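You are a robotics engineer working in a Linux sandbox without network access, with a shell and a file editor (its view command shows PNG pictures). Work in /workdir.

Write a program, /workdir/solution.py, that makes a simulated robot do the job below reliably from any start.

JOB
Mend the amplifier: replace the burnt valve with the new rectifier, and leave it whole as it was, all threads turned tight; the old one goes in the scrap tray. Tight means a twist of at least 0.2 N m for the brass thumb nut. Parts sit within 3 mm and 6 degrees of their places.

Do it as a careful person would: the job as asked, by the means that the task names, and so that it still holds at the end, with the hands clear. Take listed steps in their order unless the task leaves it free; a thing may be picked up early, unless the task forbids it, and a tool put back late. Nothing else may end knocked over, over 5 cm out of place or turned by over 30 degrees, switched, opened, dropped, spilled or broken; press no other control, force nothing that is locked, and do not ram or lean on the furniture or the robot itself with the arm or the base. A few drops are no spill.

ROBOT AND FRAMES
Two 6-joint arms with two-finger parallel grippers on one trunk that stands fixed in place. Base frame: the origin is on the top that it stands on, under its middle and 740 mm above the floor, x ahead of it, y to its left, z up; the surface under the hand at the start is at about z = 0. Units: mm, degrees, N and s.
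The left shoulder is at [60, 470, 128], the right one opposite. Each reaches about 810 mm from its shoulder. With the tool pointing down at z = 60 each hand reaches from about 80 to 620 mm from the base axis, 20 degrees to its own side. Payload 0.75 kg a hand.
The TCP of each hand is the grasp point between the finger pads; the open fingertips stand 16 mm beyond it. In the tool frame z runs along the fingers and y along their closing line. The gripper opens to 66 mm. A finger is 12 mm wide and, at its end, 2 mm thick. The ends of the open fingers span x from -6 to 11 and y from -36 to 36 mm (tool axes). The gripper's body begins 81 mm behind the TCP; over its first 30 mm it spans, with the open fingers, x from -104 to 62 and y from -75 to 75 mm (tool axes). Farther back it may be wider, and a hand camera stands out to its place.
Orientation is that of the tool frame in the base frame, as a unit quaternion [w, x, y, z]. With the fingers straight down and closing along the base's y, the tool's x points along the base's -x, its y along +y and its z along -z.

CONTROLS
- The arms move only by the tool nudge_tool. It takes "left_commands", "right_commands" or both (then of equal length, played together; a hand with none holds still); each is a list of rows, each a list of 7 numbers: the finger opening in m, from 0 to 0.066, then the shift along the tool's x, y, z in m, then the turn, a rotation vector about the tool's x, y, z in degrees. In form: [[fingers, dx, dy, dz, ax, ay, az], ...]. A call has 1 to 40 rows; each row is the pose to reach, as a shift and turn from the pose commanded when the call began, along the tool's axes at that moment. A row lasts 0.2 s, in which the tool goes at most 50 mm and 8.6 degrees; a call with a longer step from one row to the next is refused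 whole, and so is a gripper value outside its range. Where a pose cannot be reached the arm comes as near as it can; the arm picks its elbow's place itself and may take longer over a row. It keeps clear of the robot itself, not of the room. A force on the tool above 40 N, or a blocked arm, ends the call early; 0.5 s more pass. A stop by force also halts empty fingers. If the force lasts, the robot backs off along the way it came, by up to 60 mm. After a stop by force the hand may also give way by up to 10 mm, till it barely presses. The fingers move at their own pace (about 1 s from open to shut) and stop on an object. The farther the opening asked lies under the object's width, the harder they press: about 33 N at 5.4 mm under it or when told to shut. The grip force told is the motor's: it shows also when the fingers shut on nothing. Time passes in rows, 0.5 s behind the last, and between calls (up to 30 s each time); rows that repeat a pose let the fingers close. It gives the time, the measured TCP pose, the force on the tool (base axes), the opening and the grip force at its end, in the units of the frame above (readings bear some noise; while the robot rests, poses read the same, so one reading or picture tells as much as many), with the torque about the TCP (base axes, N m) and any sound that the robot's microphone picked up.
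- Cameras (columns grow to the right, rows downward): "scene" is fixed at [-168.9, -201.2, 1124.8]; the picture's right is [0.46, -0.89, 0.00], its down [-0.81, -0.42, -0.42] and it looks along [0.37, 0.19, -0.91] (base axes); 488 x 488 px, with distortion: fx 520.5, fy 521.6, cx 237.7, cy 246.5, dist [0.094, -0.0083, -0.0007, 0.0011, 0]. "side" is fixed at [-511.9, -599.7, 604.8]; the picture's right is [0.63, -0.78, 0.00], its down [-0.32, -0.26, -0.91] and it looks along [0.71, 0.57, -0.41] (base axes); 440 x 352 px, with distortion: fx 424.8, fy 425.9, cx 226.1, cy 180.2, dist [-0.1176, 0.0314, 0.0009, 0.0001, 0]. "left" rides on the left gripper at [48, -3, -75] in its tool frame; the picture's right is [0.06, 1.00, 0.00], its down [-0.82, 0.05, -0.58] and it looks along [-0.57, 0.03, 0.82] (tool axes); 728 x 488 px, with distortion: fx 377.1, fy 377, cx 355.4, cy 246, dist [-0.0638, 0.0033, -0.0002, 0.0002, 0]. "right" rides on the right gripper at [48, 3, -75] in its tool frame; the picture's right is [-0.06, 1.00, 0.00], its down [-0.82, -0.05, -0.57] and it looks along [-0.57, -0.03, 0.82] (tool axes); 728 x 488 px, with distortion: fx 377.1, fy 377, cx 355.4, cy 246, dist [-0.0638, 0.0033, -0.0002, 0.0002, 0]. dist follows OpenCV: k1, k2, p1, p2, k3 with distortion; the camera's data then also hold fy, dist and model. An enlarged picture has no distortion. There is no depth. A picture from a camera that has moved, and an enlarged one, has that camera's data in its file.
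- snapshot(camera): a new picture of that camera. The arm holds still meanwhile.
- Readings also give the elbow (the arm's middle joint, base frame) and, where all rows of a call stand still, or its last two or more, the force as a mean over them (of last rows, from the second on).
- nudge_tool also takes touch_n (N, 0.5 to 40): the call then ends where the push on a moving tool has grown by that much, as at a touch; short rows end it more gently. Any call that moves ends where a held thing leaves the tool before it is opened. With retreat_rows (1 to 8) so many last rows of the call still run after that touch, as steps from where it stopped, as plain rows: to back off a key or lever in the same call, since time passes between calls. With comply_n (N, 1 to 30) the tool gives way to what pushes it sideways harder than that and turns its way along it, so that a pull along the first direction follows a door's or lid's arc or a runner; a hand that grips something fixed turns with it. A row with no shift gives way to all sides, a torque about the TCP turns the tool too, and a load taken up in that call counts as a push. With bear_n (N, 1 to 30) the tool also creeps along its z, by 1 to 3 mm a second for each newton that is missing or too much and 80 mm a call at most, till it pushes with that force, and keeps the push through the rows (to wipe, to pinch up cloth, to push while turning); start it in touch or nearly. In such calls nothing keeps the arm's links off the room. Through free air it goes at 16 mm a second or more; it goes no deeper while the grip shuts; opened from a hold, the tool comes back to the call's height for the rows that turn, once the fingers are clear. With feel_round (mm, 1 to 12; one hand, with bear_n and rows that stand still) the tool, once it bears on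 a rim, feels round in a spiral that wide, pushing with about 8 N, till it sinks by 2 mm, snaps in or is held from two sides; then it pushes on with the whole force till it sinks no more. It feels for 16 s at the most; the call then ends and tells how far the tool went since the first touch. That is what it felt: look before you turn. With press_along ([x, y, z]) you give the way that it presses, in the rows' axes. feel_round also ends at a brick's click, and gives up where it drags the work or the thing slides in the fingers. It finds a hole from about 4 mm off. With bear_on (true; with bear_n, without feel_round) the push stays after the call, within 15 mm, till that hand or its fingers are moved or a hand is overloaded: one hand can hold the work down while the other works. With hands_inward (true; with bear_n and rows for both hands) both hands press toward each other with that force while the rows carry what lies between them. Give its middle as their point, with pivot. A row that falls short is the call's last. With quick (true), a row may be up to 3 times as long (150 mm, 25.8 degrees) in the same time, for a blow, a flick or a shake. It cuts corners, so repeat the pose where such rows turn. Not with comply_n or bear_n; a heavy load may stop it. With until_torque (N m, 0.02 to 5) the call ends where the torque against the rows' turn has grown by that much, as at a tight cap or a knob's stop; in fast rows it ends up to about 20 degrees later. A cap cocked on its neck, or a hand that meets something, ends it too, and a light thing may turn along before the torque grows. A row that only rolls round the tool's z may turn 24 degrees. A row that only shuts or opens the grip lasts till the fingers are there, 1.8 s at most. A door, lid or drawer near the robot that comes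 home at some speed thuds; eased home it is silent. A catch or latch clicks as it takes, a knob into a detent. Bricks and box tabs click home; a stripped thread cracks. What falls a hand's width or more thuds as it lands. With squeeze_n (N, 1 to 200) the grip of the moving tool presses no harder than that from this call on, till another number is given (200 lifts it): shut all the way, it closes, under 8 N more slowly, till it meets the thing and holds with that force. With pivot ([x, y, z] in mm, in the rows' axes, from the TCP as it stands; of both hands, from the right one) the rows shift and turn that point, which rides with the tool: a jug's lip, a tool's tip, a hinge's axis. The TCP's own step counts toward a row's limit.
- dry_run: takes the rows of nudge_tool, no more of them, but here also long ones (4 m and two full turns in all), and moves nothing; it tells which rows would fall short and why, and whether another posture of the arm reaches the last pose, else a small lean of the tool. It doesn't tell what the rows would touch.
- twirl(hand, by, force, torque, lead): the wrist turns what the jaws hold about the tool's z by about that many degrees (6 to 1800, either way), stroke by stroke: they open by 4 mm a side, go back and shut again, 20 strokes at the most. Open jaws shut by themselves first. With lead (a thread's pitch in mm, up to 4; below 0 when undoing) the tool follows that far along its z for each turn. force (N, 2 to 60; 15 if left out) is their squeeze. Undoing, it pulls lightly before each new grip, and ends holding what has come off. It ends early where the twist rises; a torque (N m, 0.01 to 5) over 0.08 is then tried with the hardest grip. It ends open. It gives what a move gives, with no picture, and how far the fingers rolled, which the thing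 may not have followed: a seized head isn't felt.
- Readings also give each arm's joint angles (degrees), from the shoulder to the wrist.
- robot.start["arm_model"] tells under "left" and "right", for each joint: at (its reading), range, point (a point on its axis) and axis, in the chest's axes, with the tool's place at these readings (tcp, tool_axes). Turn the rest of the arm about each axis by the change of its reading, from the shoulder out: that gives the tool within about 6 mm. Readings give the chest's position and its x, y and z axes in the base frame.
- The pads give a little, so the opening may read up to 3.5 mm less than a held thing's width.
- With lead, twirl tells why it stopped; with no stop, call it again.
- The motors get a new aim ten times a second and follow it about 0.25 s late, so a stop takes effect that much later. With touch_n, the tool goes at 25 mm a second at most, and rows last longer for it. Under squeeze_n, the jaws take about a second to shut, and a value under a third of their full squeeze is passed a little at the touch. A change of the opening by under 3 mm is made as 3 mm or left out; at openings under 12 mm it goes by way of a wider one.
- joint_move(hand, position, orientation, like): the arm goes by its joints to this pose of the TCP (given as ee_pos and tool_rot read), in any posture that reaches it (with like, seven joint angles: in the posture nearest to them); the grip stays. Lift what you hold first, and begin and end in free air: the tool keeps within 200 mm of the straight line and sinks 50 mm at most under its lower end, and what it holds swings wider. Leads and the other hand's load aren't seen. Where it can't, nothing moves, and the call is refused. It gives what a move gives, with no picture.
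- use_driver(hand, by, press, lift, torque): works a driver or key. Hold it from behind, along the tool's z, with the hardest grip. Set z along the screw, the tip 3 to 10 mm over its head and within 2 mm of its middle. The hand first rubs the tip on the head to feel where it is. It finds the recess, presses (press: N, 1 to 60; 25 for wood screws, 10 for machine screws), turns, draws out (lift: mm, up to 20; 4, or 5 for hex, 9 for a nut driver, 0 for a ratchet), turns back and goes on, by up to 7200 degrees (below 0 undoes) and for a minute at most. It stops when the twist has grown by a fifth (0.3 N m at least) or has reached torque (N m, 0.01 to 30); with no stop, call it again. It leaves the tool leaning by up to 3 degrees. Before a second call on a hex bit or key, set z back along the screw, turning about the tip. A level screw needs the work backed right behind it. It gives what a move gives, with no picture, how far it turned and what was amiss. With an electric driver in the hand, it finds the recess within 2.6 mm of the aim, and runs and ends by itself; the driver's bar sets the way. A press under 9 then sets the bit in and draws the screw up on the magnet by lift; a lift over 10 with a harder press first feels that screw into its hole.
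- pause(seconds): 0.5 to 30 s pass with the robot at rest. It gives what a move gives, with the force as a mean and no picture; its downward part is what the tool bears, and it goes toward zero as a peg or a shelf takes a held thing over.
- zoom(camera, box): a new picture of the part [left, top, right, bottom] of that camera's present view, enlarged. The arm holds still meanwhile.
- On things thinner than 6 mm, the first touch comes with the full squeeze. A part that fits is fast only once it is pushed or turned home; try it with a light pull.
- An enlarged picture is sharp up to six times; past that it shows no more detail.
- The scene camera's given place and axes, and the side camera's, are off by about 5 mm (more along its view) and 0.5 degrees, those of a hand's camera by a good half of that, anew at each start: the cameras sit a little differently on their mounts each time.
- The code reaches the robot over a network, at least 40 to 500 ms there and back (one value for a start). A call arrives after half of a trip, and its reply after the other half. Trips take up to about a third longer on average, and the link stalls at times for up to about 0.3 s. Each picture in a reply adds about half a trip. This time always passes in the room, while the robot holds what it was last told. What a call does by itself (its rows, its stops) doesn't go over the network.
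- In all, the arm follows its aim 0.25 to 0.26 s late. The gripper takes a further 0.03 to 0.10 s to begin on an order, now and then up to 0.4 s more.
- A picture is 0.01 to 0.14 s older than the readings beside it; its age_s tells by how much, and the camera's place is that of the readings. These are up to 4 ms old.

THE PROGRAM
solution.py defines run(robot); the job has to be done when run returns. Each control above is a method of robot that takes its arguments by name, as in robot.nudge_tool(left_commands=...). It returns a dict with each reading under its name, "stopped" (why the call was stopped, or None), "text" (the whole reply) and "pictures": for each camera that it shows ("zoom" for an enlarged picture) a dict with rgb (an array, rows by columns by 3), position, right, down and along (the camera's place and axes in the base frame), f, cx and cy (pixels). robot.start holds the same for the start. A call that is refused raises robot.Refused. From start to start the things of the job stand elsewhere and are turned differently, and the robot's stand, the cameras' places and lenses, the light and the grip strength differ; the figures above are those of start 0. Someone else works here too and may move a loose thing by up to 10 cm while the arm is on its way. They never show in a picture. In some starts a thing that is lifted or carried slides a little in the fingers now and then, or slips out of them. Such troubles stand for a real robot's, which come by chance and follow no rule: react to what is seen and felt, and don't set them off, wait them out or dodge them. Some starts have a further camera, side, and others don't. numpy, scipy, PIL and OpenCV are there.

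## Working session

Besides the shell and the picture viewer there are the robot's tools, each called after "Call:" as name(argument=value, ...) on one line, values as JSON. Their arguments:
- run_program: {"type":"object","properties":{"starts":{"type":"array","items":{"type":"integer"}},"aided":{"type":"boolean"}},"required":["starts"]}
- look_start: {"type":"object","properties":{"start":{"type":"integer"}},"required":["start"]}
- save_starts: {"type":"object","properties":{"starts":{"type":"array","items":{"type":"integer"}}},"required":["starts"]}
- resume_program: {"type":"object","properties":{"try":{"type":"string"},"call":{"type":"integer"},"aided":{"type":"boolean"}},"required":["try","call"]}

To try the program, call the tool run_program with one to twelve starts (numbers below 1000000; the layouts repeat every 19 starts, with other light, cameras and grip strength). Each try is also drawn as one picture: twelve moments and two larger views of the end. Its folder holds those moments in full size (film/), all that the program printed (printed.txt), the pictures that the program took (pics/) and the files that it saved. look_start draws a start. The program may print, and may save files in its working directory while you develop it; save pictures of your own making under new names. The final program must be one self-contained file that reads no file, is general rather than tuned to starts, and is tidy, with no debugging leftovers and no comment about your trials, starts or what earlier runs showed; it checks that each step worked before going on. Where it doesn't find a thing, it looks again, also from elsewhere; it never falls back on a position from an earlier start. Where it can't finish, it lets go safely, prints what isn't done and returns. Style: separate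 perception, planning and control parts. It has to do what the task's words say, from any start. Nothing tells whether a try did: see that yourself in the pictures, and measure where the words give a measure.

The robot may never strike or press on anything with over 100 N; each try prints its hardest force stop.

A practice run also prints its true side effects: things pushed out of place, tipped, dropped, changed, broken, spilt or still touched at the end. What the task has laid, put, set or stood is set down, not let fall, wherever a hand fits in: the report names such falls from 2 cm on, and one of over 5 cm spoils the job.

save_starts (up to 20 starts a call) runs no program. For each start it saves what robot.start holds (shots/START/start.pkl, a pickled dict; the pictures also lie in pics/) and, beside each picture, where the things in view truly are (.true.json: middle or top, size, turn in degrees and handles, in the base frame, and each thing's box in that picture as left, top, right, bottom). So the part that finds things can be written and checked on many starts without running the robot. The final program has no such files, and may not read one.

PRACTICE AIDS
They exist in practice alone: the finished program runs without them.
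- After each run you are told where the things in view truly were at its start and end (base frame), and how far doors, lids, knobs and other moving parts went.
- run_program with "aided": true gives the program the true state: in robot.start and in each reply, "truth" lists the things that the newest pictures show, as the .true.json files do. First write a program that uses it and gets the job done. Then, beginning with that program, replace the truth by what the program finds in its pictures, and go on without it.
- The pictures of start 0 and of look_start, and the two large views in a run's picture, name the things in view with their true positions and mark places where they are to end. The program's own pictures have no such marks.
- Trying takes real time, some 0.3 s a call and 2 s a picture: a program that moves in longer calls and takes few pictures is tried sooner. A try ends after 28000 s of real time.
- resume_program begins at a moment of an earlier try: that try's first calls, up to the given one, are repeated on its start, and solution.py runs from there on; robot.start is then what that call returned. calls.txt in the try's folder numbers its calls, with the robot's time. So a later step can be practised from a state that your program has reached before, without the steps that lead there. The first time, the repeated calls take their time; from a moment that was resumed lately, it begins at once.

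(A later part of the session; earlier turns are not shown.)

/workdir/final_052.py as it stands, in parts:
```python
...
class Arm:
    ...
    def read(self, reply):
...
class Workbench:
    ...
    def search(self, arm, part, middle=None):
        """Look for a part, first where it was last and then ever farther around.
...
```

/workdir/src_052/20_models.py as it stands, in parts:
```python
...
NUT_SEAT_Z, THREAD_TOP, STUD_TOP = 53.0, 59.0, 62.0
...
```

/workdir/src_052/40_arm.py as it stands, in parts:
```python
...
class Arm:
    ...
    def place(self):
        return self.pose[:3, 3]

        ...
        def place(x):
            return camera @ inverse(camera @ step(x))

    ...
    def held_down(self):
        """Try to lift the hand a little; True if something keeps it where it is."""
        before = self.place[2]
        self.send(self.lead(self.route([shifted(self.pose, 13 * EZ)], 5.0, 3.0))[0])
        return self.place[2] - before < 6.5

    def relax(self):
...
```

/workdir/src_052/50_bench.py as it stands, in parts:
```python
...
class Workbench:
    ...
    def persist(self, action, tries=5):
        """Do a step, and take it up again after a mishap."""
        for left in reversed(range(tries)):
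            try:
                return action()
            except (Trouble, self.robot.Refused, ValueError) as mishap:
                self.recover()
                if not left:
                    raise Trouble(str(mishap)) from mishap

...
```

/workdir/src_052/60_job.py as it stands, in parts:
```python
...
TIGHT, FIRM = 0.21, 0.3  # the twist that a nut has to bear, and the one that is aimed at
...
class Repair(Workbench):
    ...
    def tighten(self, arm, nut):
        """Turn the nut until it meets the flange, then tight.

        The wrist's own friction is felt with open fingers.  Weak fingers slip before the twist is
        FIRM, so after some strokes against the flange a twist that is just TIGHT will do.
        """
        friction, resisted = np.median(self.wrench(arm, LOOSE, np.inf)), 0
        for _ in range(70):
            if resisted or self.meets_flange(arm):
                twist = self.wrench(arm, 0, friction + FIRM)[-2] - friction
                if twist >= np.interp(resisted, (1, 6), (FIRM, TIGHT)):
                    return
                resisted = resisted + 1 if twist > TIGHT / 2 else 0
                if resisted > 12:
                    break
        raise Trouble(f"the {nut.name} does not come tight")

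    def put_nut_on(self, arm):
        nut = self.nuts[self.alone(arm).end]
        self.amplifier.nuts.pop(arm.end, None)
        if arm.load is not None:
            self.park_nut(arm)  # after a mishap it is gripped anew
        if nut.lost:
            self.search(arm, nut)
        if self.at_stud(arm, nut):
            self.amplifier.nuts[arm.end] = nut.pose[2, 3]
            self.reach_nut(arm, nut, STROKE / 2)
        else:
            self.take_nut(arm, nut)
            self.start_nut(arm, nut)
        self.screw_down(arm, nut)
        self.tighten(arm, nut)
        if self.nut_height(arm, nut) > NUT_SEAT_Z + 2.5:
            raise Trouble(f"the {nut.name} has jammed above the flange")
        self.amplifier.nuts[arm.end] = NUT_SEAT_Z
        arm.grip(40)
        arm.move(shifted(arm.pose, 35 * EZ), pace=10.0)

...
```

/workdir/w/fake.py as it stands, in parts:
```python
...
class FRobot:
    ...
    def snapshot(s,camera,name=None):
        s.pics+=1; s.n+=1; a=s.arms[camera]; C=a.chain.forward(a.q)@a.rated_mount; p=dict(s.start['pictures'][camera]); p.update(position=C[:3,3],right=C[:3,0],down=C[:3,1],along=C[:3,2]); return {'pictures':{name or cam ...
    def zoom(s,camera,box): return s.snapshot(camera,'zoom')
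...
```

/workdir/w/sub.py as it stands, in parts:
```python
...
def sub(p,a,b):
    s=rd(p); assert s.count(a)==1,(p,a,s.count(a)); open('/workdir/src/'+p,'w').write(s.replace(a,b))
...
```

View /tmp/m.png

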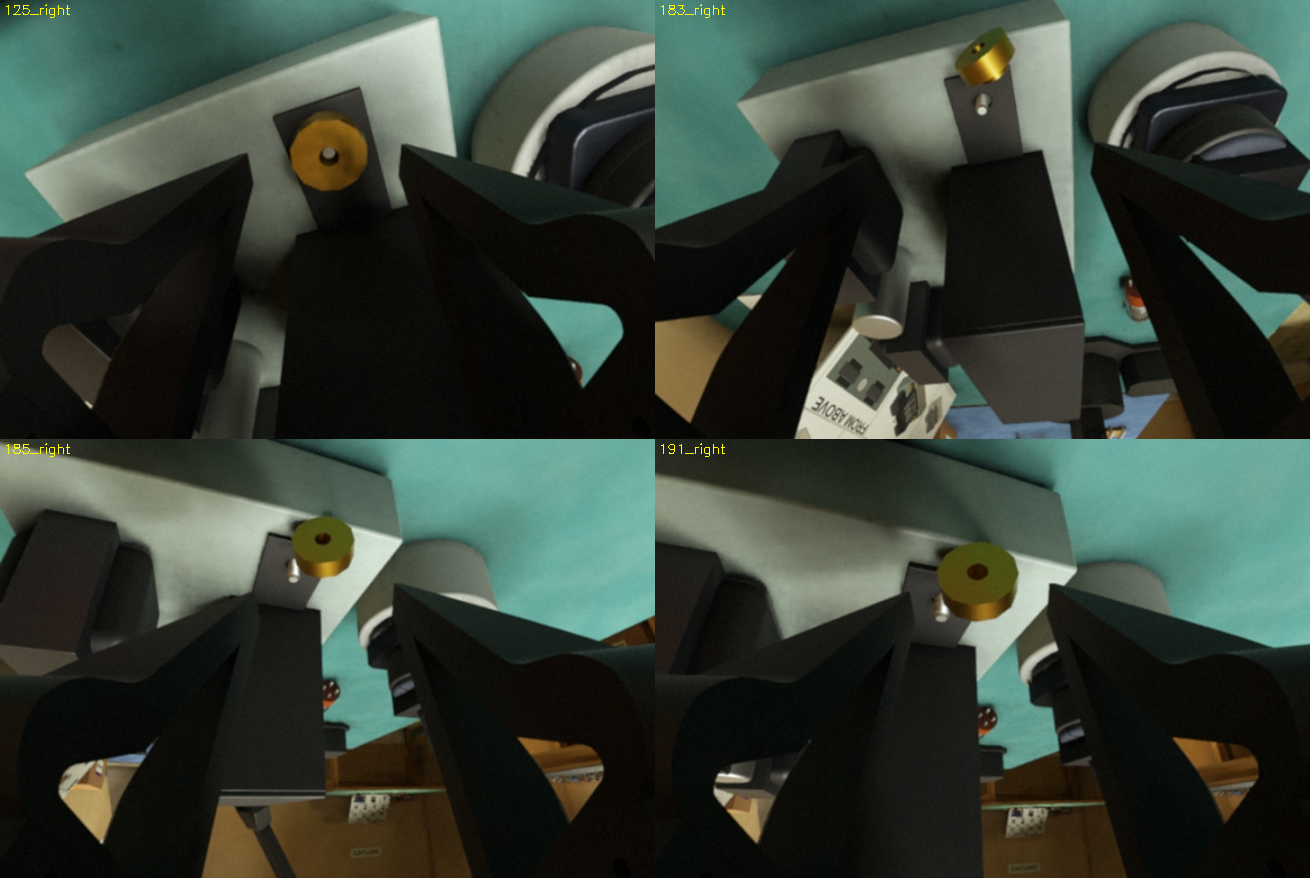

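```bash
cd /workdir; cat > solution.py <<'E'
def run(robot):
    s=robot.start
    print({k:s[k] for k in s if k.startswith('right_') and 'elbow' not in k and 'joint' not in k}, s.get('stopped'))
    r=robot.snapshot(camera='right')
    print([t for t in r.get('truth',[]) if 'nut' in str(t.get('name'))] if isinstance(r.get('truth'),list) else r.get('truth'))
    robot.zoom(camera='right',box=[260,110,470,250])
E
sed -n 124,142p runs/052_start1019/calls.txt | tr '\n' ';'
```

```text
124 485.8 s nudge_tool;125 487.0 s nudge_tool;126 488.2 s nudge_tool;127 489.3 s nudge_tool;128 490.2 s nudge_tool;129 491.2 s nudge_tool;130 502.9 s nudge_tool;131 503.7 s nudge_tool;132 504.9 s nudge_tool;133 506.3 s nudge_tool;134 507.3 s nudge_tool;135 508.9 s nudge_tool;136 509.9 s nudge_tool;137 521.6 s nudge_tool;138 522.4 s nudge_tool;139 523.4 s nudge_tool;140 524.5 s nudge_tool;141 525.9 s nudge_tool;142 527.5 s pause;
```

Call:
resume_program(try="052_start1019", call=136, aided=true)

```text
start 1019: the program ran to its end; ended at 510 s after 2 calls; force stops 0; side effects: none; picture: runs/053_start1019/film.png
truly, at the start (base frame, mm): valve cage middle [115.0, 60.0, 103.0], turned -90.0 degrees; output valve middle [115.0, 14.0, 99.0], turned -90.0 degrees; rectifier middle [-11.0, 246.0, 14.0], turned -175.0 degrees; brass thumb nut middle [115.0, 172.0, 60.0], turned -90.0 degrees; brass thumb nut middle [115.0, -52.0, 60.0], turned -90.0 degrees; burnt valve middle [115.0, 60.0, 99.0], turned -90.0 degrees; amp scrap top [215.0, -220.0, 4.0], turned -90.0 degrees; amplifier chassis middle [155.0, 60.0, 56.0], turned -90.0 degrees; leaflet middle [379.0, 367.0, 133.0], turned -94.0 degrees; scrap tray middle [215.0, -220.0, 15.0], turned -90.0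 degrees; valve stand middle [185.0, 290.0, 9.0], turned -90.0 degrees
truly, at the end (base frame, mm): valve cage middle [114.0, 60.0, 103.0], turned -90.0 degrees; output valve middle [115.0, 14.0, 99.0], turned -90.0 degrees; rectifier middle [-11.0, 246.0, 14.0], turned -175.0 degrees; brass thumb nut middle [-136.0, 147.0, 7.0], turned 31.0 degrees; brass thumb nut middle [112.0, -61.0, 64.0], turned -77.0 degrees; burnt valve middle [115.0, 60.0, 99.0], turned -90.0 degrees; amp scrap top [215.0, -220.0, 4.0], turned -90.0 degrees; amplifier chassis middle [155.0, 60.0, 56.0], turned -90.0 degrees; scrap tray middle [215.0, -220.0, 15.0], turned -90.0 degrees; leaflet middle [379.0, 367.0, 133.0], turned -94.0 degrees; valve stand middle [185.0, 290.0, 9.0], turned -90.0 degrees
{'right_ee_pos': [120.8, -66.4, 80.4], 'right_tool_rot': [-0.03, -0.625, 0.78, -0.026], 'right_force': [-0.7, 0.0, 0.6], 'right_mean force': [0.07, -0.16, 0.74], 'right_ft_torque': [-0.08, 0.06, 0.05], 'right_grip_width': 30.8, 'right_gripper_force': 0.0} None
[{'name': 'brass thumb nut', 'centre': [-136.0, 147.0, 7.0], 'size': [26.0, 26.0, 13.0], 'yaw': 31.0, 'tilt': 0, 'foot_top_z': [0.0, 13.0]}, {'name': 'brass thumb nut', 'centre': [112.0, -61.0, 64.0], 'size': [26.0, 26.0, 13.0], 'yaw': -77.0, 'tilt': 49, 'foot_top_z': [47.0, 81.0]}]
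```

Call:
resume_program(try="052_start1019", call=133, aided=true)

```text
start 1019: the program ran to its end; ended at 507 s after 2 calls; force stops 0; side effects: amp nut r is still touched; picture: runs/054_start1019/film.png
truly, at the start (base frame, mm): valve cage middle [115.0, 60.0, 103.0], turned -90.0 degrees; output valve middle [115.0, 14.0, 99.0], turned -90.0 degrees; rectifier middle [-11.0, 246.0, 14.0], turned -175.0 degrees; brass thumb nut middle [115.0, 172.0, 60.0], turned -90.0 degrees; brass thumb nut middle [115.0, -52.0, 60.0], turned -90.0 degrees; burnt valve middle [115.0, 60.0, 99.0], turned -90.0 degrees; amp scrap top [215.0, -220.0, 4.0], turned -90.0 degrees; amplifier chassis middle [155.0, 60.0, 56.0], turned -90.0 degrees; leaflet middle [379.0, 367.0, 133.0], turned -94.0 degrees; scrap tray middle [215.0, -220.0, 15.0], turned -90.0 degrees; valve stand middle [185.0, 290.0, 9.0], turned -90.0 degrees
truly, at the end (base frame, mm): valve cage middle [114.0, 60.0, 103.0], turned -90.0 degrees; output valve middle [115.0, 14.0, 99.0], turned -90.0 degrees; rectifier middle [-11.0, 246.0, 14.0], turned -175.0 degrees; brass thumb nut middle [-136.0, 147.0, 7.0], turned 31.0 degrees; brass thumb nut middle [115.0, -55.0, 72.0], turned -87.0 degrees; burnt valve middle [115.0, 60.0, 99.0], turned -90.0 degrees; amp scrap top [215.0, -220.0, 4.0], turned -90.0 degrees; amplifier chassis middle [155.0, 60.0, 56.0], turned -90.0 degrees; scrap tray middle [215.0, -220.0, 15.0], turned -90.0 degrees; leaflet middle [379.0, 367.0, 133.0], turned -94.0 degrees; valve stand middle [185.0, 290.0, 9.0], turned -90.0 degrees
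{'right_ee_pos': [121.4, -64.8, 81.0], 'right_tool_rot': [-0.026, -0.625, 0.78, -0.024], 'right_force': [1.2, -0.2, -5.6], 'right_ft_torque': [0.04, 0.04, -0.01], 'right_grip_width': 22.8, 'right_gripper_force': 33.0} None
[{'name': 'brass thumb nut', 'centre': [-136.0, 147.0, 7.0], 'size': [26.0, 26.0, 13.0], 'yaw': 31.0, 'tilt': 0, 'foot_top_z': [0.0, 13.0]}, {'name': 'brass thumb nut', 'centre': [115.0, -55.0, 71.0], 'size': [26.0, 26.0, 13.0], 'yaw': -87.0, 'tilt': 1, 'foot_top_z': [65.0, 78.0]}]
```

```bash
cd /workdir; cp final_052.py solution.py; python3 - <<'E'
import re,glob
rows=[]
for f in sorted(glob.glob('runs/04[5-7]_*/log.txt')+glob.glob('runs/05[01]_*/log.txt')):
    L=open(f).read().split('\n'); last={}
    for i,l in enumerate(L):
        m=re.search(r'\. (\w) \[ *(\S+) +(\S+) +(\S+) *\].*F \[ *(\S+) +(\S+) +(\S+) *\]',l)
        if m:
            z=float(m.group(4)); F=float(m.group(7))
            if '=held_down' in L[i+1]:
                ctx=next(x for x in L[i::-1] if '>lift_nut' in x or '>start_nut' in x)
                rows.append((round(z-last[m.group(1)][0],1),F,last[m.group(1)][1],'lift' if 'lift' in ctx else 'start',f[5:17],m.group(1)))
            last[m.group(1)]=(z,F)
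for kind in('lift','start'):
    r=sorted(x for x in rows if x[3]==kind); print(kind,len(r)); print(' '.join('%.1f/%.0f'%x[:2] for x in r))
E
```

```text
lift 107
1.1/-21 1.4/-23 1.4/-17 1.9/-22 7.3/-5 7.5/-5 7.8/-5 8.1/-5 8.1/-4 8.4/-4 8.4/-4 8.5/-5 8.6/-5 8.7/-4 8.7/-4 8.9/-5 9.0/-5 9.0/-5 9.1/-4 9.1/-4 9.2/-5 9.2/-5 9.2/-4 9.3/-5 9.4/-5 9.4/-4 9.5/-6 9.6/-5 9.6/-5 9.6/-4 9.7/-5 9.7/-4 9.8/-5 9.8/-5 9.8/-5 9.8/-4 9.9/-6 9.9/-5 10.0/-5 10.0/-4 10.1/-5 10.1/-5 10.1/-5 10.1/-4 10.1/-4 10.2/-5 10.3/-5 10.4/-5 10.4/-5 10.4/-4 10.5/-5 10.5/-5 10.5/-5 10.5/-5 10.5/-4 10.6/-5 10.6/-5 10.6/-4 10.7/-4 10.7/-4 10.8/-5 10.8/-5 10.8/-4 10.8/-4 10.9/-4 10.9/-3 11.0/-6 11.1/-5 11.1/-5 11.2/-6 11.2/-5 11.2/-5 11.2/-4 11.3/-5 11.4/-5 11.4/-5 11.4/-5 11.4/-4 11.4/-4 11.5/-5 11.5/-5 11.5/-4 11.6/-5 11.6/-4 11.6/-4 11.6/-4 11.6/-4 11.6/-4 11.7/-4 11.8/-5 11.8/-4 11.9/-5 11.9/-4 11.9/-4 12.0/-5 12.0/-5 12.0/-5 12.1/-6 12.1/-5 12.1/-5 12.1/-5 12.3/-5 12.3/-4 12.3/-4 12.5/-5 12.8/-5 13.3/-4
start 100
0.0/-16 0.5/-22 0.7/-24 0.8/-21 0.9/-22 0.9/-22 0.9/-21 0.9/-21 1.0/-22 1.0/-21 1.1/-25 1.1/-21 1.2/-22 1.2/-18 1.3/-21 1.4/-23 1.5/-23 1.6/-25 1.6/-22 1.7/-23 1.7/-22 1.7/-22 1.8/-26 1.8/-23 1.8/-21 1.8/-21 1.9/-25 1.9/-24 1.9/-24 1.9/-23 1.9/-21 2.0/-26 2.0/-24 2.0/-23 2.0/-22 2.0/-21 2.0/-21 2.0/-21 2.0/-20 2.0/-20 2.1/-24 2.1/-24 2.1/-23 2.1/-23 2.1/-23 2.1/-21 2.1/-20 2.1/-20 2.2/-21 2.3/-26 2.3/-26 2.3/-24 2.3/-24 2.3/-22 2.3/-21 2.3/-21 2.3/-21 2.4/-27 2.4/-25 2.4/-24 2.4/-23 2.4/-22 2.5/-25 2.5/-23 2.6/-27 2.6/-24 2.6/-20 2.7/-26 2.7/-23 2.8/-26 2.8/-26 2.8/-25 2.8/-25 2.8/-24 2.9/-24 2.9/-23 3.0/-26 3.0/-25 3.0/-24 3.1/-25 3.1/-23 3.2/-27 3.2/-25 3.3/-24 3.4/-24 3.5/-25 3.6/-22 3.7/-19 3.8/-25 7.5/-4 8.7/-5 9.0/-5 9.2/-4 9.3/-6 9.3/-5 9.3/-4 10.1/-5 10.2/-5 10.6/-4 10.8/-4
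```

```bash
cd /workdir; cat > /tmp/ed.py <<'E'
exec(open('/workdir/w/sub.py').read())
sub('40_arm.py','return self.place[2] - before < 6.5\n','return self.place[2] - before < 6.5 and self.force[2] < -10\n')
sub('50_bench.py','''            except (Trouble, self.robot.Refused, ValueError) as mishap:
''','''            except (Trouble, self.robot.Refused, ValueError) as mishap:
                print(f"Mishap: {mishap}.")
''')
sub('60_job.py','''        """Turn the nut until it meets the flange, then tight.
''','''        """Turn the nut until it meets the flange, then tight; gives the twist that it has borne.
''')
sub('60_job.py','''(FIRM, TIGHT)):
                    return
''','''(FIRM, TIGHT)):
                    return twist
''')
sub('60_job.py','''        self.tighten(arm, nut)
''','''        twist = self.tighten(arm, nut)
''')
sub('60_job.py','''        self.amplifier.nuts[arm.end] = NUT_SEAT_Z
''','''        print(f"The {nut.name} is tight: {twist:.2f} N m.")
        self.amplifier.nuts[arm.end] = NUT_SEAT_Z
''')
E
python3 /tmp/ed.py; python3 w/lint.py | grep -v "unused local"; python3 w/build.py
for f in runs/0{24,25,32,33,34,43,44,45,46,47,51}_*/log.txt; do grep -B3 "TROUBLE.*slipped" $f | grep -E "^ *[0-9]+ +[0-9]+ +\. " | tail -n 3 | grep "left the tool" | cut -c1-90 | sed "s|^|${f:5:12} |"; grep "RECOVER.*slipped" $f | cut -c12-130; done 2>/dev/null
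```

```text
undefined y in top 0
undefined box in top 0
undefined force in top 0
attrs never defined set()
025_start58/  489  1033  . r [-227.1 -205.4  207.5] z [-0.4  9.5] f89.4 F [ 1.2 -2.9 -1.2] Tz -0.01 w 0
RECOVER 489: the valve cage has slipped out of the fingers @put_cage_on>travel>follow>send>command
025_start63/  146   560  . r [ -1.4  -1.7 217.7] z [0.  9.8] f89.8 F [-0.6 -7.3 -4.5] Tz 0.02 w 0.0 gf 
025_start63/  524  1266   . l [ -7.6 145.5 119.9] z [-0.1  0.2] f-79.9 F [ 0.1  0.3 -0.5] Tz -0.01 w 0.
RECOVER 146: the valve cage has slipped out of the fingers @take_cage_off>lift_cage>move>follow>send>command
RECOVER 524: the left thumb nut has slipped out of the fingers @put_nut_on>start_nut>travel>follow>send>command
032_start65/  131   535   . r [ -19.5 -195.4   90.9] z [0.3 0.1] f88.0 F [-0.6  0.7 -0.2] Tz 0.01 w 0.0
RECOVER 131: the right thumb nut has slipped out of the fingers @take_nut_off>park_nut>set_down>travel>follow>send>comm
032_start69/  134   569   . r [  -0.2 -112.5  108.6] z [-0.2 -0. ] f75.3 F [-0.1  3.7 -0.1] Tz -0.01 w 
RECOVER 134: the right thumb nut has slipped out of the fingers @take_nut_off>unscrew>lift_nut>move>follow>send>command
034_start75/  412   918  . r [ -49.3 -238.1   48.6] z [ 0.1 -0.1] f90.3 F [1.1 0.3 0.6] Tz -0.03 w 0.0 
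RECOVER 412: the right thumb nut has slipped out of the fingers @put_nut_on>take_nut>move>follow>send>command
043_start112   69   285   . l [ -0.4 114.4 119. ] z [-0.3  0. ] f-105.0 F [-0.2  0.2  0. ] Tz 0.02 w 0.
043_start112  122   531   . r [ -30.6 -179.3  107. ] z [0.5 0. ] f84.4 F [ 0.1  0.1 -0.3] Tz 0.01 w 0.0
043_start112  379   927    . r [-187.6 -298.9  269.2] z [ 0.7 10.6] f90.4 F [-1.9  1.9  1.7] Tz 0.08 w 
RECOVER 69: the left thumb nut has slipped out of the fingers @take_nut_off>park_nut>set_down>travel>follow>send>comman
RECOVER 122: the right thumb nut has slipped out of the fingers @take_nut_off>park_nut>set_down>travel>follow>send>comm
 RECOVER 379: the valve cage has slipped out of the fingers @put_away>take_cage_off>set_down>travel>follow>send>command
043_start144  391  1029   . r [  -9.5 -146.8  113.3] z [0.1 0.2] f99.2 F [0.  1.6 0.2] Tz 0.02 w 0.0 gf
RECOVER 391: the right thumb nut has slipped out of the fingers @put_nut_on>start_nut>travel>follow>send>command
045_start94/  388   836  . r [ -24.1 -208.8   45.7] z [-0.2 -0.1] f89.4 F [-0.2 -0.3 -0.6] Tz -0.05 w 0
RECOVER 388: the right thumb nut has slipped out of the fingers @put_nut_on>take_nut>move>follow>send>command
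046_start100  292   730  . r [-140.1 -239.6  204.6] z [-7.3  6.9] f133.6 F [-0.1  0.5  0.6] Tz -0.04 w 
RECOVER 292: the valve cage has slipped out of the fingers @put_cage_on>travel>follow>send>command
046_start102  297   877  . r [-117.6 -215.8  247.1] z [-8.1 15.8] f114.0 F [ 0.3  1.  -0.3] Tz -0.05 w 
RECOVER 297: the valve cage has slipped out of the fingers @put_cage_on>travel>follow>send>command
047_start109   57   268   . l [-57.9 162.5  96.6] z [ 0.3 -0.4] f-93.5 F [-0.7 -0.2 -0.5] Tz -0.06 w 0.
RECOVER 57: the left thumb nut has slipped out of the fingers @take_nut_off>park_nut>set_down>travel>follow>send>comman
047_start110  427  1043   . r [  -2.2 -114.1  135.8] z [-0.1  0.1] f104.7 F [0.5 1.6 1. ] Tz -0.07 w 0.
RECOVER 427: the right thumb nut has slipped out of the fingers @put_nut_on>start_nut>travel>follow>send>command
047_start117  139   534  . r [ -0.4   0.6 208. ] z [ 0.1 14.8] f90.3 F [0.2 0.8 0.4] Tz 0.01 w 0.0 gf 2
RECOVER 139: the valve cage has slipped out of the fingers @take_cage_off>lift_cage>move>follow>send>command
051_start208  164   591  . r [ -1.5   0.2 217.4] z [-0.2 10.2] f89.8 F [ 0.7 -0.6  0.5] Tz -0.02 w 0.0 
RECOVER 164: the valve cage has slipped out of the fingers @take_cage_off>lift_cage>move>follow>send>command
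```

Call:
run_program(starts=[1022,1023,1024,1025,1026,1027,1028,1029,1030,1031,1032,1033])

```text
start 1022: the program ran to its end; ended at 1677 s after 725 calls; force stops 0; side effects: none; picture: runs/055_start1022/film.png
truly, at the start (base frame, mm): valve cage middle [215.0, 60.0, 103.0], turned -90.0 degrees; output valve middle [215.0, 106.0, 99.0], turned -90.0 degrees; output valve middle [215.0, 14.0, 99.0], turned -90.0 degrees; rectifier middle [163.0, 347.0, 14.0], turned -49.0 degrees; brass thumb nut middle [215.0, 172.0, 60.0], turned -90.0 degrees; brass thumb nut middle [215.0, -52.0, 60.0], turned -90.0 degrees; burnt valve middle [215.0, 60.0, 99.0], turned -90.0 degrees; amp scrap top [315.0, -220.0, 4.0], turned -90.0 degrees; amplifier chassis middle [255.0, 60.0, 56.0], turned -90.0 degrees; valve stand middle [285.0, 290.0, 9.0], turned -90.0 degrees; scrap tray middle [315.0, -220.0, 15.0], turned -90.0 degrees; leaflet middle [502.0, 389.0, 133.0], turned -96.0 degrees
truly, at the end (base frame, mm): valve cage middle [214.0, 61.0, 103.0], turned -90.0 degrees; output valve middle [215.0, 106.0, 99.0], turned -90.0 degrees; output valve middle [215.0, 14.0, 99.0], turned -90.0 degrees; rectifier middle [215.0, 60.0, 99.0], turned -90.0 degrees; brass thumb nut middle [215.0, 172.0, 59.0], turned -66.0 degrees; brass thumb nut middle [215.0, -52.0, 59.0], turned 7.0 degrees; burnt valve middle [316.0, -220.0, 18.0], turned -176.0 degrees; amp scrap top [315.0, -220.0, 4.0], turned -90.0 degrees; valve stand middle [285.0, 290.0, 9.0], turned -90.0 degrees; leaflet middle [502.0, 389.0, 133.0], turned -96.0 degrees; scrap tray middle [315.0, -220.0, 15.0], turned -90.0 degrees
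The right thumb nut is tight: 0.30 N m.
The left thumb nut is tight: 0.31 N m.

start 1023: the program ran to its end; ended at 1949 s after 841 calls; force stops 0; side effects: none; picture: runs/055_start1023/film.png
truly, at the start (base frame, mm): valve cage middle [115.0, 60.0, 103.0], turned -90.0 degrees; rectifier middle [246.0, 369.0, 14.0], turned -169.0 degrees; brass thumb nut middle [115.0, 172.0, 60.0], turned -90.0 degrees; brass thumb nut middle [115.0, -52.0, 60.0], turned -90.0 degrees; amp scrap top [215.0, -220.0, 4.0], turned -90.0 degrees; leaflet middle [411.0, 299.0, 133.0], turned -86.0 degrees; amplifier chassis middle [155.0, 60.0, 56.0], turned -90.0 degrees; scrap tray middle [215.0, -220.0, 15.0], turned -90.0 degrees; valve stand middle [185.0, 290.0, 9.0], turned -90.0 degrees
truly, at the end (base frame, mm): valve cage middle [114.0, 61.0, 103.0], turned -90.0 degrees; rectifier middle [115.0, 60.0, 99.0], turned -90.0 degrees; brass thumb nut middle [115.0, 172.0, 59.0], turned -34.0 degrees; brass thumb nut middle [115.0, -52.0, 59.0], turned -80.0 degrees; burnt valve middle [209.0, -217.0, 18.0], turned -2.0 degrees; amp scrap top [215.0, -220.0, 4.0], turned -90.0 degrees; leaflet middle [411.0, 299.0, 133.0], turned -86.0 degrees; valve stand middle [185.0, 290.0, 9.0], turned -90.0 degrees; valve socket carton middle [465.0, -400.0, 40.0], turned -94.0 degrees; scrap tray middle [215.0, -220.0, 15.0], turned -90.0 degrees
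The right thumb nut is tight: 0.30 N m.
Mishap: the left thumb nut has slipped out of the fingers.
The left thumb nut is tight: 0.31 N m.

start 1024: the program ran to its end; ended at 1984 s after 832 calls; force stops 0; side effects: none; picture: runs/055_start1024/film.png
truly, at the start (base frame, mm): valve cage middle [115.0, 60.0, 103.0], turned -90.0 degrees; rectifier middle [-10.0, 142.0, 14.0], turned -133.0 degrees; brass thumb nut middle [115.0, 172.0, 60.0], turned -90.0 degrees; brass thumb nut middle [115.0, -52.0, 60.0], turned -90.0 degrees; burnt valve middle [115.0, 60.0, 99.0], turned -90.0 degrees; amp scrap top [215.0, -220.0, 4.0], turned -90.0 degrees; leaflet middle [387.0, 406.0, 133.0], turned -86.0 degrees; valve stand middle [185.0, 290.0, 9.0], turned -90.0 degrees; amplifier chassis middle [155.0, 60.0, 56.0], turned -90.0 degrees; valve socket carton middle [465.0, -400.0, 40.0], turned -94.0 degrees; scrap tray middle [215.0, -220.0, 15.0], turned -90.0 degrees; packing slip carton middle [460.0, -730.0, 25.0], turned -86.0 degrees
truly, at the end (base frame, mm): valve cage middle [115.0, 61.0, 103.0], turned -90.0 degrees; rectifier middle [115.0, 60.0, 99.0], turned -90.0 degrees; brass thumb nut middle [115.0, 172.0, 59.0], turned -5.0 degrees; brass thumb nut middle [115.0, -52.0, 59.0], turned -35.0 degrees; burnt valve middle [217.0, -217.0, 18.0], turned -4.0 degrees; amp scrap top [215.0, -220.0, 4.0], turned -90.0 degrees; leaflet middle [387.0, 406.0, 133.0], turned -86.0 degrees; valve stand middle [185.0, 290.0, 9.0], turned -90.0 degrees; valve socket carton middle [465.0, -400.0, 40.0], turned -94.0 degrees; scrap tray middle [215.0, -220.0, 15.0], turned -90.0 degrees
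The right thumb nut is tight: 0.28 N m.
Mishap: the left thumb nut sits askew in the fingers.
The left thumb nut is tight: 0.33 N m.

start 1025: the program ran to its end; ended at 1686 s after 721 calls; force stops 0; side effects: none; picture: runs/055_start1025/film.png
truly, at the start (base frame, mm): valve cage middle [115.0, 60.0, 103.0], turned -90.0 degrees; output valve middle [115.0, 106.0, 99.0], turned -90.0 degrees; output valve middle [115.0, 14.0, 99.0], turned -90.0 degrees; rectifier middle [99.0, 238.0, 14.0], turned 92.0 degrees; brass thumb nut middle [115.0, 172.0, 60.0], turned -90.0 degrees; brass thumb nut middle [115.0, -52.0, 60.0], turned -90.0 degrees; burnt valve middle [115.0, 60.0, 99.0], turned -90.0 degrees; amp scrap top [215.0, -220.0, 4.0], turned -90.0 degrees; leaflet middle [378.0, 237.0, 133.0], turned -88.0 degrees; amplifier chassis middle [155.0, 60.0, 56.0], turned -90.0 degrees; scrap tray middle [215.0, -220.0, 15.0], turned -90.0 degrees; valve stand middle [185.0, 290.0, 9.0], turned -90.0 degrees
truly, at the end (base frame, mm): valve cage middle [115.0, 61.0, 103.0], turned -90.0 degrees; output valve middle [115.0, 106.0, 99.0], turned -90.0 degrees; output valve middle [115.0, 14.0, 99.0], turned -90.0 degrees; rectifier middle [115.0, 60.0, 99.0], turned -90.0 degrees; brass thumb nut middle [115.0, 172.0, 59.0], turned -32.0 degrees; brass thumb nut middle [115.0, -52.0, 59.0], turned -33.0 degrees; burnt valve middle [217.0, -217.0, 18.0], turned -3.0 degrees; amp scrap top [215.0, -220.0, 4.0], turned -90.0 degrees; leaflet middle [378.0, 237.0, 133.0], turned -88.0 degrees; valve stand middle [185.0, 290.0, 9.0], turned -90.0 degrees; valve socket carton middle [465.0, -400.0, 40.0], turned -94.0 degrees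; scrap tray middle [215.0, -220.0, 15.0], turned -90.0 degrees
The right thumb nut is tight: 0.32 N m.
The left thumb nut is tight: 0.31 N m.

start 1026: the program ran to its end; ended at 1822 s after 905 calls; force stops 0; side effects: none; picture: runs/055_start1026/film.png
truly, at the start (base frame, mm): valve cage middle [165.0, -40.0, 103.0], turned -90.0 degrees; output valve middle [165.0, 6.0, 99.0], turned -90.0 degrees; output valve middle [165.0, -86.0, 99.0], turned -90.0 degrees; rectifier middle [88.0, 211.0, 14.0], turned -136.0 degrees; brass thumb nut middle [165.0, 72.0, 60.0], turned -90.0 degrees; brass thumb nut middle [165.0, -152.0, 60.0], turned -90.0 degrees; burnt valve middle [165.0, -40.0, 99.0], turned -90.0 degrees; amp scrap top [265.0, -320.0, 4.0], turned -90.0 degrees; scrap tray middle [265.0, -320.0, 15.0], turned -90.0 degrees; leaflet middle [402.0, 214.0, 133.0], turned -90.0 degrees; amplifier chassis middle [205.0, -40.0, 56.0], turned -90.0 degrees; valve socket carton middle [515.0, -500.0, 40.0], turned -94.0 degrees; valve stand middle [235.0, 190.0, 9.0], turned -90.0 degrees; mixed part carton middle [505.0, 760.0, 50.0], turned -93.0 degrees
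truly, at the end (base frame, mm): valve cage middle [164.0, -40.0, 103.0], turned -90.0 degrees; output valve middle [165.0, 6.0, 99.0], turned -90.0 degrees; output valve middle [165.0, -86.0, 99.0], turned -90.0 degrees; rectifier middle [165.0, -40.0, 99.0], turned -90.0 degrees; brass thumb nut middle [165.0, 72.0, 59.0], turned 10.0 degrees; brass thumb nut middle [165.0, -152.0, 59.0], turned 102.0 degrees; burnt valve middle [268.0, -319.0, 19.0], turned -180.0 degrees; amp scrap top [265.0, -320.0, 4.0], turned -90.0 degrees; scrap tray middle [265.0, -320.0, 15.0], turned -90.0 degrees; leaflet middle [402.0, 214.0, 133.0], turned -90.0 degrees; valve stand middle [235.0, 190.0, 9.0], turned -90.0 degrees; valve socket carton middle [515.0, -500.0, 40.0], turned -94.0 degrees
Mishap: the right thumb nut has slipped out of the fingers.
Mishap: the right thumb nut does not come to lie right way up.
The right thumb nut is tight: 0.33 N m.
The left thumb nut is tight: 0.30 N m.

start 1027: the program ran to its end; ended at 1721 s after 695 calls; force stops 0; side effects: none; picture: runs/055_start1027/film.png
truly, at the start (base frame, mm): valve cage middle [115.0, 60.0, 103.0], turned -90.0 degrees; output valve middle [115.0, 14.0, 99.0], turned -90.0 degrees; rectifier middle [-26.0, 171.0, 14.0], turned 85.0 degrees; brass thumb nut middle [115.0, 172.0, 60.0], turned -90.0 degrees; brass thumb nut middle [115.0, -52.0, 60.0], turned -90.0 degrees; burnt valve middle [115.0, 60.0, 99.0], turned -90.0 degrees; amp scrap top [215.0, -220.0, 4.0], turned -90.0 degrees; amplifier chassis middle [155.0, 60.0, 56.0], turned -90.0 degrees; leaflet middle [367.0, 413.0, 133.0], turned -87.0 degrees; scrap tray middle [215.0, -220.0, 15.0], turned -90.0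 degrees; valve stand middle [185.0, 290.0, 9.0], turned -90.0 degrees
truly, at the end (base frame, mm): valve cage middle [115.0, 61.0, 103.0], turned -90.0 degrees; output valve middle [115.0, 14.0, 99.0], turned -90.0 degrees; rectifier middle [115.0, 60.0, 99.0], turned -90.0 degrees; brass thumb nut middle [115.0, 172.0, 59.0], turned 39.0 degrees; brass thumb nut middle [115.0, -52.0, 59.0], turned -52.0 degrees; burnt valve middle [217.0, -217.0, 18.0], turned -3.0 degrees; amp scrap top [215.0, -220.0, 4.0], turned -90.0 degrees; leaflet middle [367.0, 413.0, 133.0], turned -87.0 degrees; valve stand middle [185.0, 290.0, 9.0], turned -90.0 degrees; valve socket carton middle [465.0, -400.0, 40.0], turned -94.0 degrees; scrap tray middle [215.0, -220.0, 15.0], turned -90.0 degrees
Mishap: the rectifier has slipped out of the fingers.
The right thumb nut is tight: 0.30 N m.
The left thumb nut is tight: 0.35 N m.

start 1028: the program ran to its end; ended at 1726 s after 731 calls; force stops 0; side effects: none; picture: runs/055_start1028/film.png
truly, at the start (base frame, mm): valve cage middle [115.0, 10.0, 103.0], turned -90.0 degrees; output valve middle [115.0, 56.0, 99.0], turned -90.0 degrees; output valve middle [115.0, -36.0, 99.0], turned -90.0 degrees; rectifier middle [100.0, 218.0, 14.0], turned 23.0 degrees; brass thumb nut middle [115.0, 122.0, 60.0], turned -90.0 degrees; brass thumb nut middle [115.0, -102.0, 60.0], turned -90.0 degrees; burnt valve middle [115.0, 10.0, 99.0], turned -90.0 degrees; amp scrap top [215.0, -270.0, 4.0], turned -90.0 degrees; leaflet middle [396.0, 244.0, 133.0], turned -86.0 degrees; amplifier chassis middle [155.0, 10.0, 56.0], turned -90.0 degrees; scrap tray middle [215.0, -270.0, 15.0], turned -90.0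 degrees; valve stand middle [185.0, 240.0, 9.0], turned -90.0 degrees; valve socket carton middle [465.0, -450.0, 40.0], turned -94.0 degrees
truly, at the end (base frame, mm): valve cage middle [116.0, 11.0, 103.0], turned -90.0 degrees; output valve middle [115.0, 56.0, 99.0], turned -90.0 degrees; output valve middle [115.0, -36.0, 99.0], turned -90.0 degrees; rectifier middle [115.0, 10.0, 99.0], turned -90.0 degrees; brass thumb nut middle [115.0, 122.0, 59.0], turned -67.0 degrees; brass thumb nut middle [115.0, -102.0, 59.0], turned -32.0 degrees; burnt valve middle [216.0, -265.0, 18.0], turned 176.0 degrees; amp scrap top [215.0, -270.0, 4.0], turned -90.0 degrees; leaflet middle [396.0, 244.0, 133.0], turned -86.0 degrees; scrap tray middle [215.0, -270.0, 15.0], turned -90.0 degrees; valve socket carton middle [465.0, -450.0, 40.0], turned -94.0 degrees; valve stand middle [185.0, 240.0, 9.0], turned -90.0 degrees
The right thumb nut is tight: 0.30 N m.
The left thumb nut is tight: 0.34 N m.

start 1029: the program ran to its end; ended at 1652 s after 717 calls; force stops 0; side effects: none; picture: runs/055_start1029/film.png
truly, at the start (base frame, mm): valve cage middle [165.0, 60.0, 103.0], turned -90.0 degrees; rectifier middle [235.0, 391.0, 14.0], turned -64.0 degrees; brass thumb nut middle [165.0, 172.0, 60.0], turned -90.0 degrees; brass thumb nut middle [165.0, -52.0, 60.0], turned -90.0 degrees; amp scrap top [265.0, -220.0, 4.0], turned -90.0 degrees; amplifier chassis middle [205.0, 60.0, 56.0], turned -90.0 degrees; valve stand middle [235.0, 290.0, 9.0], turned -90.0 degrees; scrap tray middle [265.0, -220.0, 15.0], turned -90.0 degrees; leaflet middle [449.0, 383.0, 133.0], turned -99.0 degrees
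truly, at the end (base frame, mm): valve cage middle [165.0, 61.0, 103.0], turned -90.0 degrees; rectifier middle [165.0, 60.0, 99.0], turned -90.0 degrees; brass thumb nut middle [165.0, 172.0, 59.0], turned -13.0 degrees; brass thumb nut middle [165.0, -52.0, 59.0], turned -86.0 degrees; burnt valve middle [268.0, -217.0, 18.0], turned -3.0 degrees; amp scrap top [265.0, -220.0, 4.0], turned -90.0 degrees; leaflet middle [449.0, 383.0, 133.0], turned -99.0 degrees; valve stand middle [235.0, 290.0, 9.0], turned -90.0 degrees; scrap tray middle [265.0, -220.0, 15.0], turned -90.0 degrees; valve socket carton middle [515.0, -400.0, 40.0], turned -94.0 degrees
The right thumb nut is tight: 0.34 N m.
The left thumb nut is tight: 0.47 N m.

start 1030: the program ran to its end; ended at 1680 s after 756 calls; force stops 0; side effects: none; picture: runs/055_start1030/film.png
truly, at the start (base frame, mm): valve cage middle [115.0, -40.0, 103.0], turned -90.0 degrees; output valve middle [115.0, 6.0, 99.0], turned -90.0 degrees; output valve middle [115.0, -86.0, 99.0], turned -90.0 degrees; rectifier middle [203.0, 299.0, 14.0], turned 16.0 degrees; brass thumb nut middle [115.0, 72.0, 60.0], turned -90.0 degrees; brass thumb nut middle [115.0, -152.0, 60.0], turned -90.0 degrees; burnt valve middle [115.0, -40.0, 99.0], turned -90.0 degrees; amp scrap top [215.0, -320.0, 4.0], turned -90.0 degrees; leaflet middle [409.0, 341.0, 133.0], turned -88.0 degrees; scrap tray middle [215.0, -320.0, 15.0], turned -90.0 degrees; valve socket carton middle [465.0, -500.0, 40.0], turned -94.0 degrees; amplifier chassis middle [155.0, -40.0, 56.0], turned -90.0 degrees; mixed part carton middle [455.0, 760.0, 50.0], turned -93.0 degrees; valve stand middle [185.0, 190.0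, 9.0], turned -90.0 degrees
truly, at the end (base frame, mm): valve cage middle [116.0, -39.0, 103.0], turned -90.0 degrees; output valve middle [115.0, 6.0, 99.0], turned -90.0 degrees; output valve middle [115.0, -86.0, 99.0], turned -90.0 degrees; rectifier middle [115.0, -40.0, 99.0], turned -90.0 degrees; brass thumb nut middle [115.0, 72.0, 59.0], turned 7.0 degrees; brass thumb nut middle [115.0, -152.0, 59.0], turned -41.0 degrees; burnt valve middle [214.0, -311.0, 18.0], turned 178.0 degrees; amp scrap top [215.0, -320.0, 4.0], turned -90.0 degrees; leaflet middle [409.0, 341.0, 133.0], turned -88.0 degrees; scrap tray middle [215.0, -320.0, 15.0], turned -90.0 degrees; valve socket carton middle [465.0, -500.0, 40.0], turned -94.0 degrees; valve stand middle [185.0, 190.0, 9.0], turned -90.0 degrees
The right thumb nut is tight: 0.27 N m.
The left thumb nut is tight: 0.26 N m.

start 1031: the program ran to its end; ended at 1964 s after 790 calls; force stops 0; side effects: none; picture: runs/055_start1031/film.png
truly, at the start (base frame, mm): valve cage middle [165.0, 60.0, 103.0], turned -90.0 degrees; output valve middle [165.0, 106.0, 99.0], turned -90.0 degrees; output valve middle [165.0, 14.0, 99.0], turned -90.0 degrees; rectifier middle [313.0, 274.0, 14.0], turned 163.0 degrees; brass thumb nut middle [165.0, 172.0, 60.0], turned -90.0 degrees; brass thumb nut middle [165.0, -52.0, 60.0], turned -90.0 degrees; burnt valve middle [165.0, 60.0, 99.0], turned -90.0 degrees; amp scrap top [265.0, -220.0, 4.0], turned -90.0 degrees; amplifier chassis middle [205.0, 60.0, 56.0], turned -90.0 degrees; leaflet middle [477.0, 304.0, 133.0], turned -89.0 degrees; valve stand middle [235.0, 290.0, 9.0], turned -90.0 degrees; scrap tray middle [265.0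, -220.0, 15.0], turned -90.0 degrees
truly, at the end (base frame, mm): valve cage middle [166.0, 61.0, 103.0], turned -90.0 degrees; output valve middle [165.0, 106.0, 99.0], turned -90.0 degrees; output valve middle [165.0, 14.0, 99.0], turned -90.0 degrees; rectifier middle [165.0, 60.0, 99.0], turned -90.0 degrees; brass thumb nut middle [165.0, 172.0, 59.0], turned 9.0 degrees; brass thumb nut middle [165.0, -52.0, 59.0], turned -37.0 degrees; burnt valve middle [267.0, -216.0, 18.0], turned -2.0 degrees; amp scrap top [265.0, -220.0, 4.0], turned -90.0 degrees; valve stand middle [235.0, 290.0, 9.0], turned -90.0 degrees; leaflet middle [477.0, 304.0, 133.0], turned -89.0 degrees; scrap tray middle [265.0, -220.0, 15.0], turned -90.0 degrees; valve socket carton middle [515.0, -400.0, 40.0], turned -94.0 degrees
The right thumb nut is tight: 0.33 N m.
The left thumb nut is tight: 0.27 N m.

start 1032: the program ran to its end; ended at 1640 s after 742 calls; force stops 0; side effects: none; picture: runs/055_start1032/film.png
truly, at the start (base frame, mm): valve cage middle [165.0, 60.0, 103.0], turned -90.0 degrees; output valve middle [165.0, 106.0, 99.0], turned -90.0 degrees; output valve middle [165.0, 14.0, 99.0], turned -90.0 degrees; rectifier middle [238.0, 391.0, 14.0], turned -158.0 degrees; brass thumb nut middle [165.0, 172.0, 60.0], turned -90.0 degrees; brass thumb nut middle [165.0, -52.0, 60.0], turned -90.0 degrees; burnt valve middle [165.0, 60.0, 99.0], turned -90.0 degrees; amp scrap top [265.0, -220.0, 4.0], turned -90.0 degrees; amplifier chassis middle [205.0, 60.0, 56.0], turned -90.0 degrees; valve stand middle [235.0, 290.0, 9.0], turned -90.0 degrees; leaflet middle [430.0, 337.0, 133.0], turned -94.0 degrees; valve socket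 carton middle [515.0, -400.0, 40.0], turned -94.0 degrees; scrap tray middle [265.0, -220.0, 15.0], turned -90.0 degrees; packing slip carton middle [510.0, -730.0, 25.0], turned -86.0 degrees
truly, at the end (base frame, mm): valve cage middle [166.0, 61.0, 103.0], turned -90.0 degrees; output valve middle [165.0, 106.0, 99.0], turned -90.0 degrees; rectifier middle [165.0, 60.0, 99.0], turned -90.0 degrees; brass thumb nut middle [165.0, 172.0, 59.0], turned -37.0 degrees; brass thumb nut middle [165.0, -52.0, 59.0], turned -54.0 degrees; burnt valve middle [264.0, -218.0, 18.0], turned -4.0 degrees; amp scrap top [265.0, -220.0, 4.0], turned -90.0 degrees; leaflet middle [430.0, 337.0, 133.0], turned -94.0 degrees; valve stand middle [235.0, 290.0, 9.0], turned -90.0 degrees; scrap tray middle [265.0, -220.0, 15.0], turned -90.0 degrees; valve socket carton middle [515.0, -400.0, 40.0], turned -94.0 degrees
Mishap: the rectifier has slipped out of the fingers.
The right thumb nut is tight: 0.39 N m.
The left thumb nut is tight: 0.34 N m.

start 1033: the program ran to its end; ended at 1490 s after 704 calls; force stops 0; side effects: none; picture: runs/055_start1033/film.png
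truly, at the start (base frame, mm): valve cage middle [215.0, 60.0, 103.0], turned -90.0 degrees; output valve middle [215.0, 106.0, 99.0], turned -90.0 degrees; output valve middle [215.0, 14.0, 99.0], turned -90.0 degrees; rectifier middle [193.0, 401.0, 14.0], turned 97.0 degrees; brass thumb nut middle [215.0, 172.0, 60.0], turned -90.0 degrees; brass thumb nut middle [215.0, -52.0, 60.0], turned -90.0 degrees; burnt valve middle [215.0, 60.0, 99.0], turned -90.0 degrees; amp scrap top [315.0, -220.0, 4.0], turned -90.0 degrees; amplifier chassis middle [255.0, 60.0, 56.0], turned -90.0 degrees; scrap tray middle [315.0, -220.0, 15.0], turned -90.0 degrees; valve stand middle [285.0, 290.0, 9.0], turned -90.0 degrees; leaflet middle [504.0, 351.0, 133.0], turned -84.0 degrees
truly, at the end (base frame, mm): valve cage middle [216.0, 61.0, 103.0], turned -90.0 degrees; output valve middle [215.0, 106.0, 99.0], turned -90.0 degrees; output valve middle [215.0, 14.0, 99.0], turned -90.0 degrees; rectifier middle [215.0, 60.0, 99.0], turned -90.0 degrees; brass thumb nut middle [215.0, 172.0, 59.0], turned 28.0 degrees; brass thumb nut middle [215.0, -52.0, 59.0], turned -83.0 degrees; burnt valve middle [314.0, -217.0, 18.0], turned -177.0 degrees; amp scrap top [315.0, -220.0, 4.0], turned -90.0 degrees; valve stand middle [285.0, 290.0, 9.0], turned -90.0 degrees; leaflet middle [504.0, 351.0, 133.0], turned -84.0 degrees; scrap tray middle [315.0, -220.0, 15.0], turned -90.0 degrees
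The right thumb nut is tight: 0.31 N m.
The left thumb nut is tight: 0.35 N m.
```

```bash
cd /workdir && cp solution.py final_055.py && cp -r src src_055 && wc -l solution.py && python3 -m py_compile solution.py && echo ok && ls runs | tail -14 && grep -n "open(\|pickle\|truth\|np.load\|imread\|imwrite" solution.py | head
```

```text
2703 solution.py
ok
053_start1019
054_start1019
055_start1022
055_start1023
055_start1024
055_start1025
055_start1026
055_start1027
055_start1028
055_start1029
055_start1030
055_start1031
055_start1032
055_start1033
```

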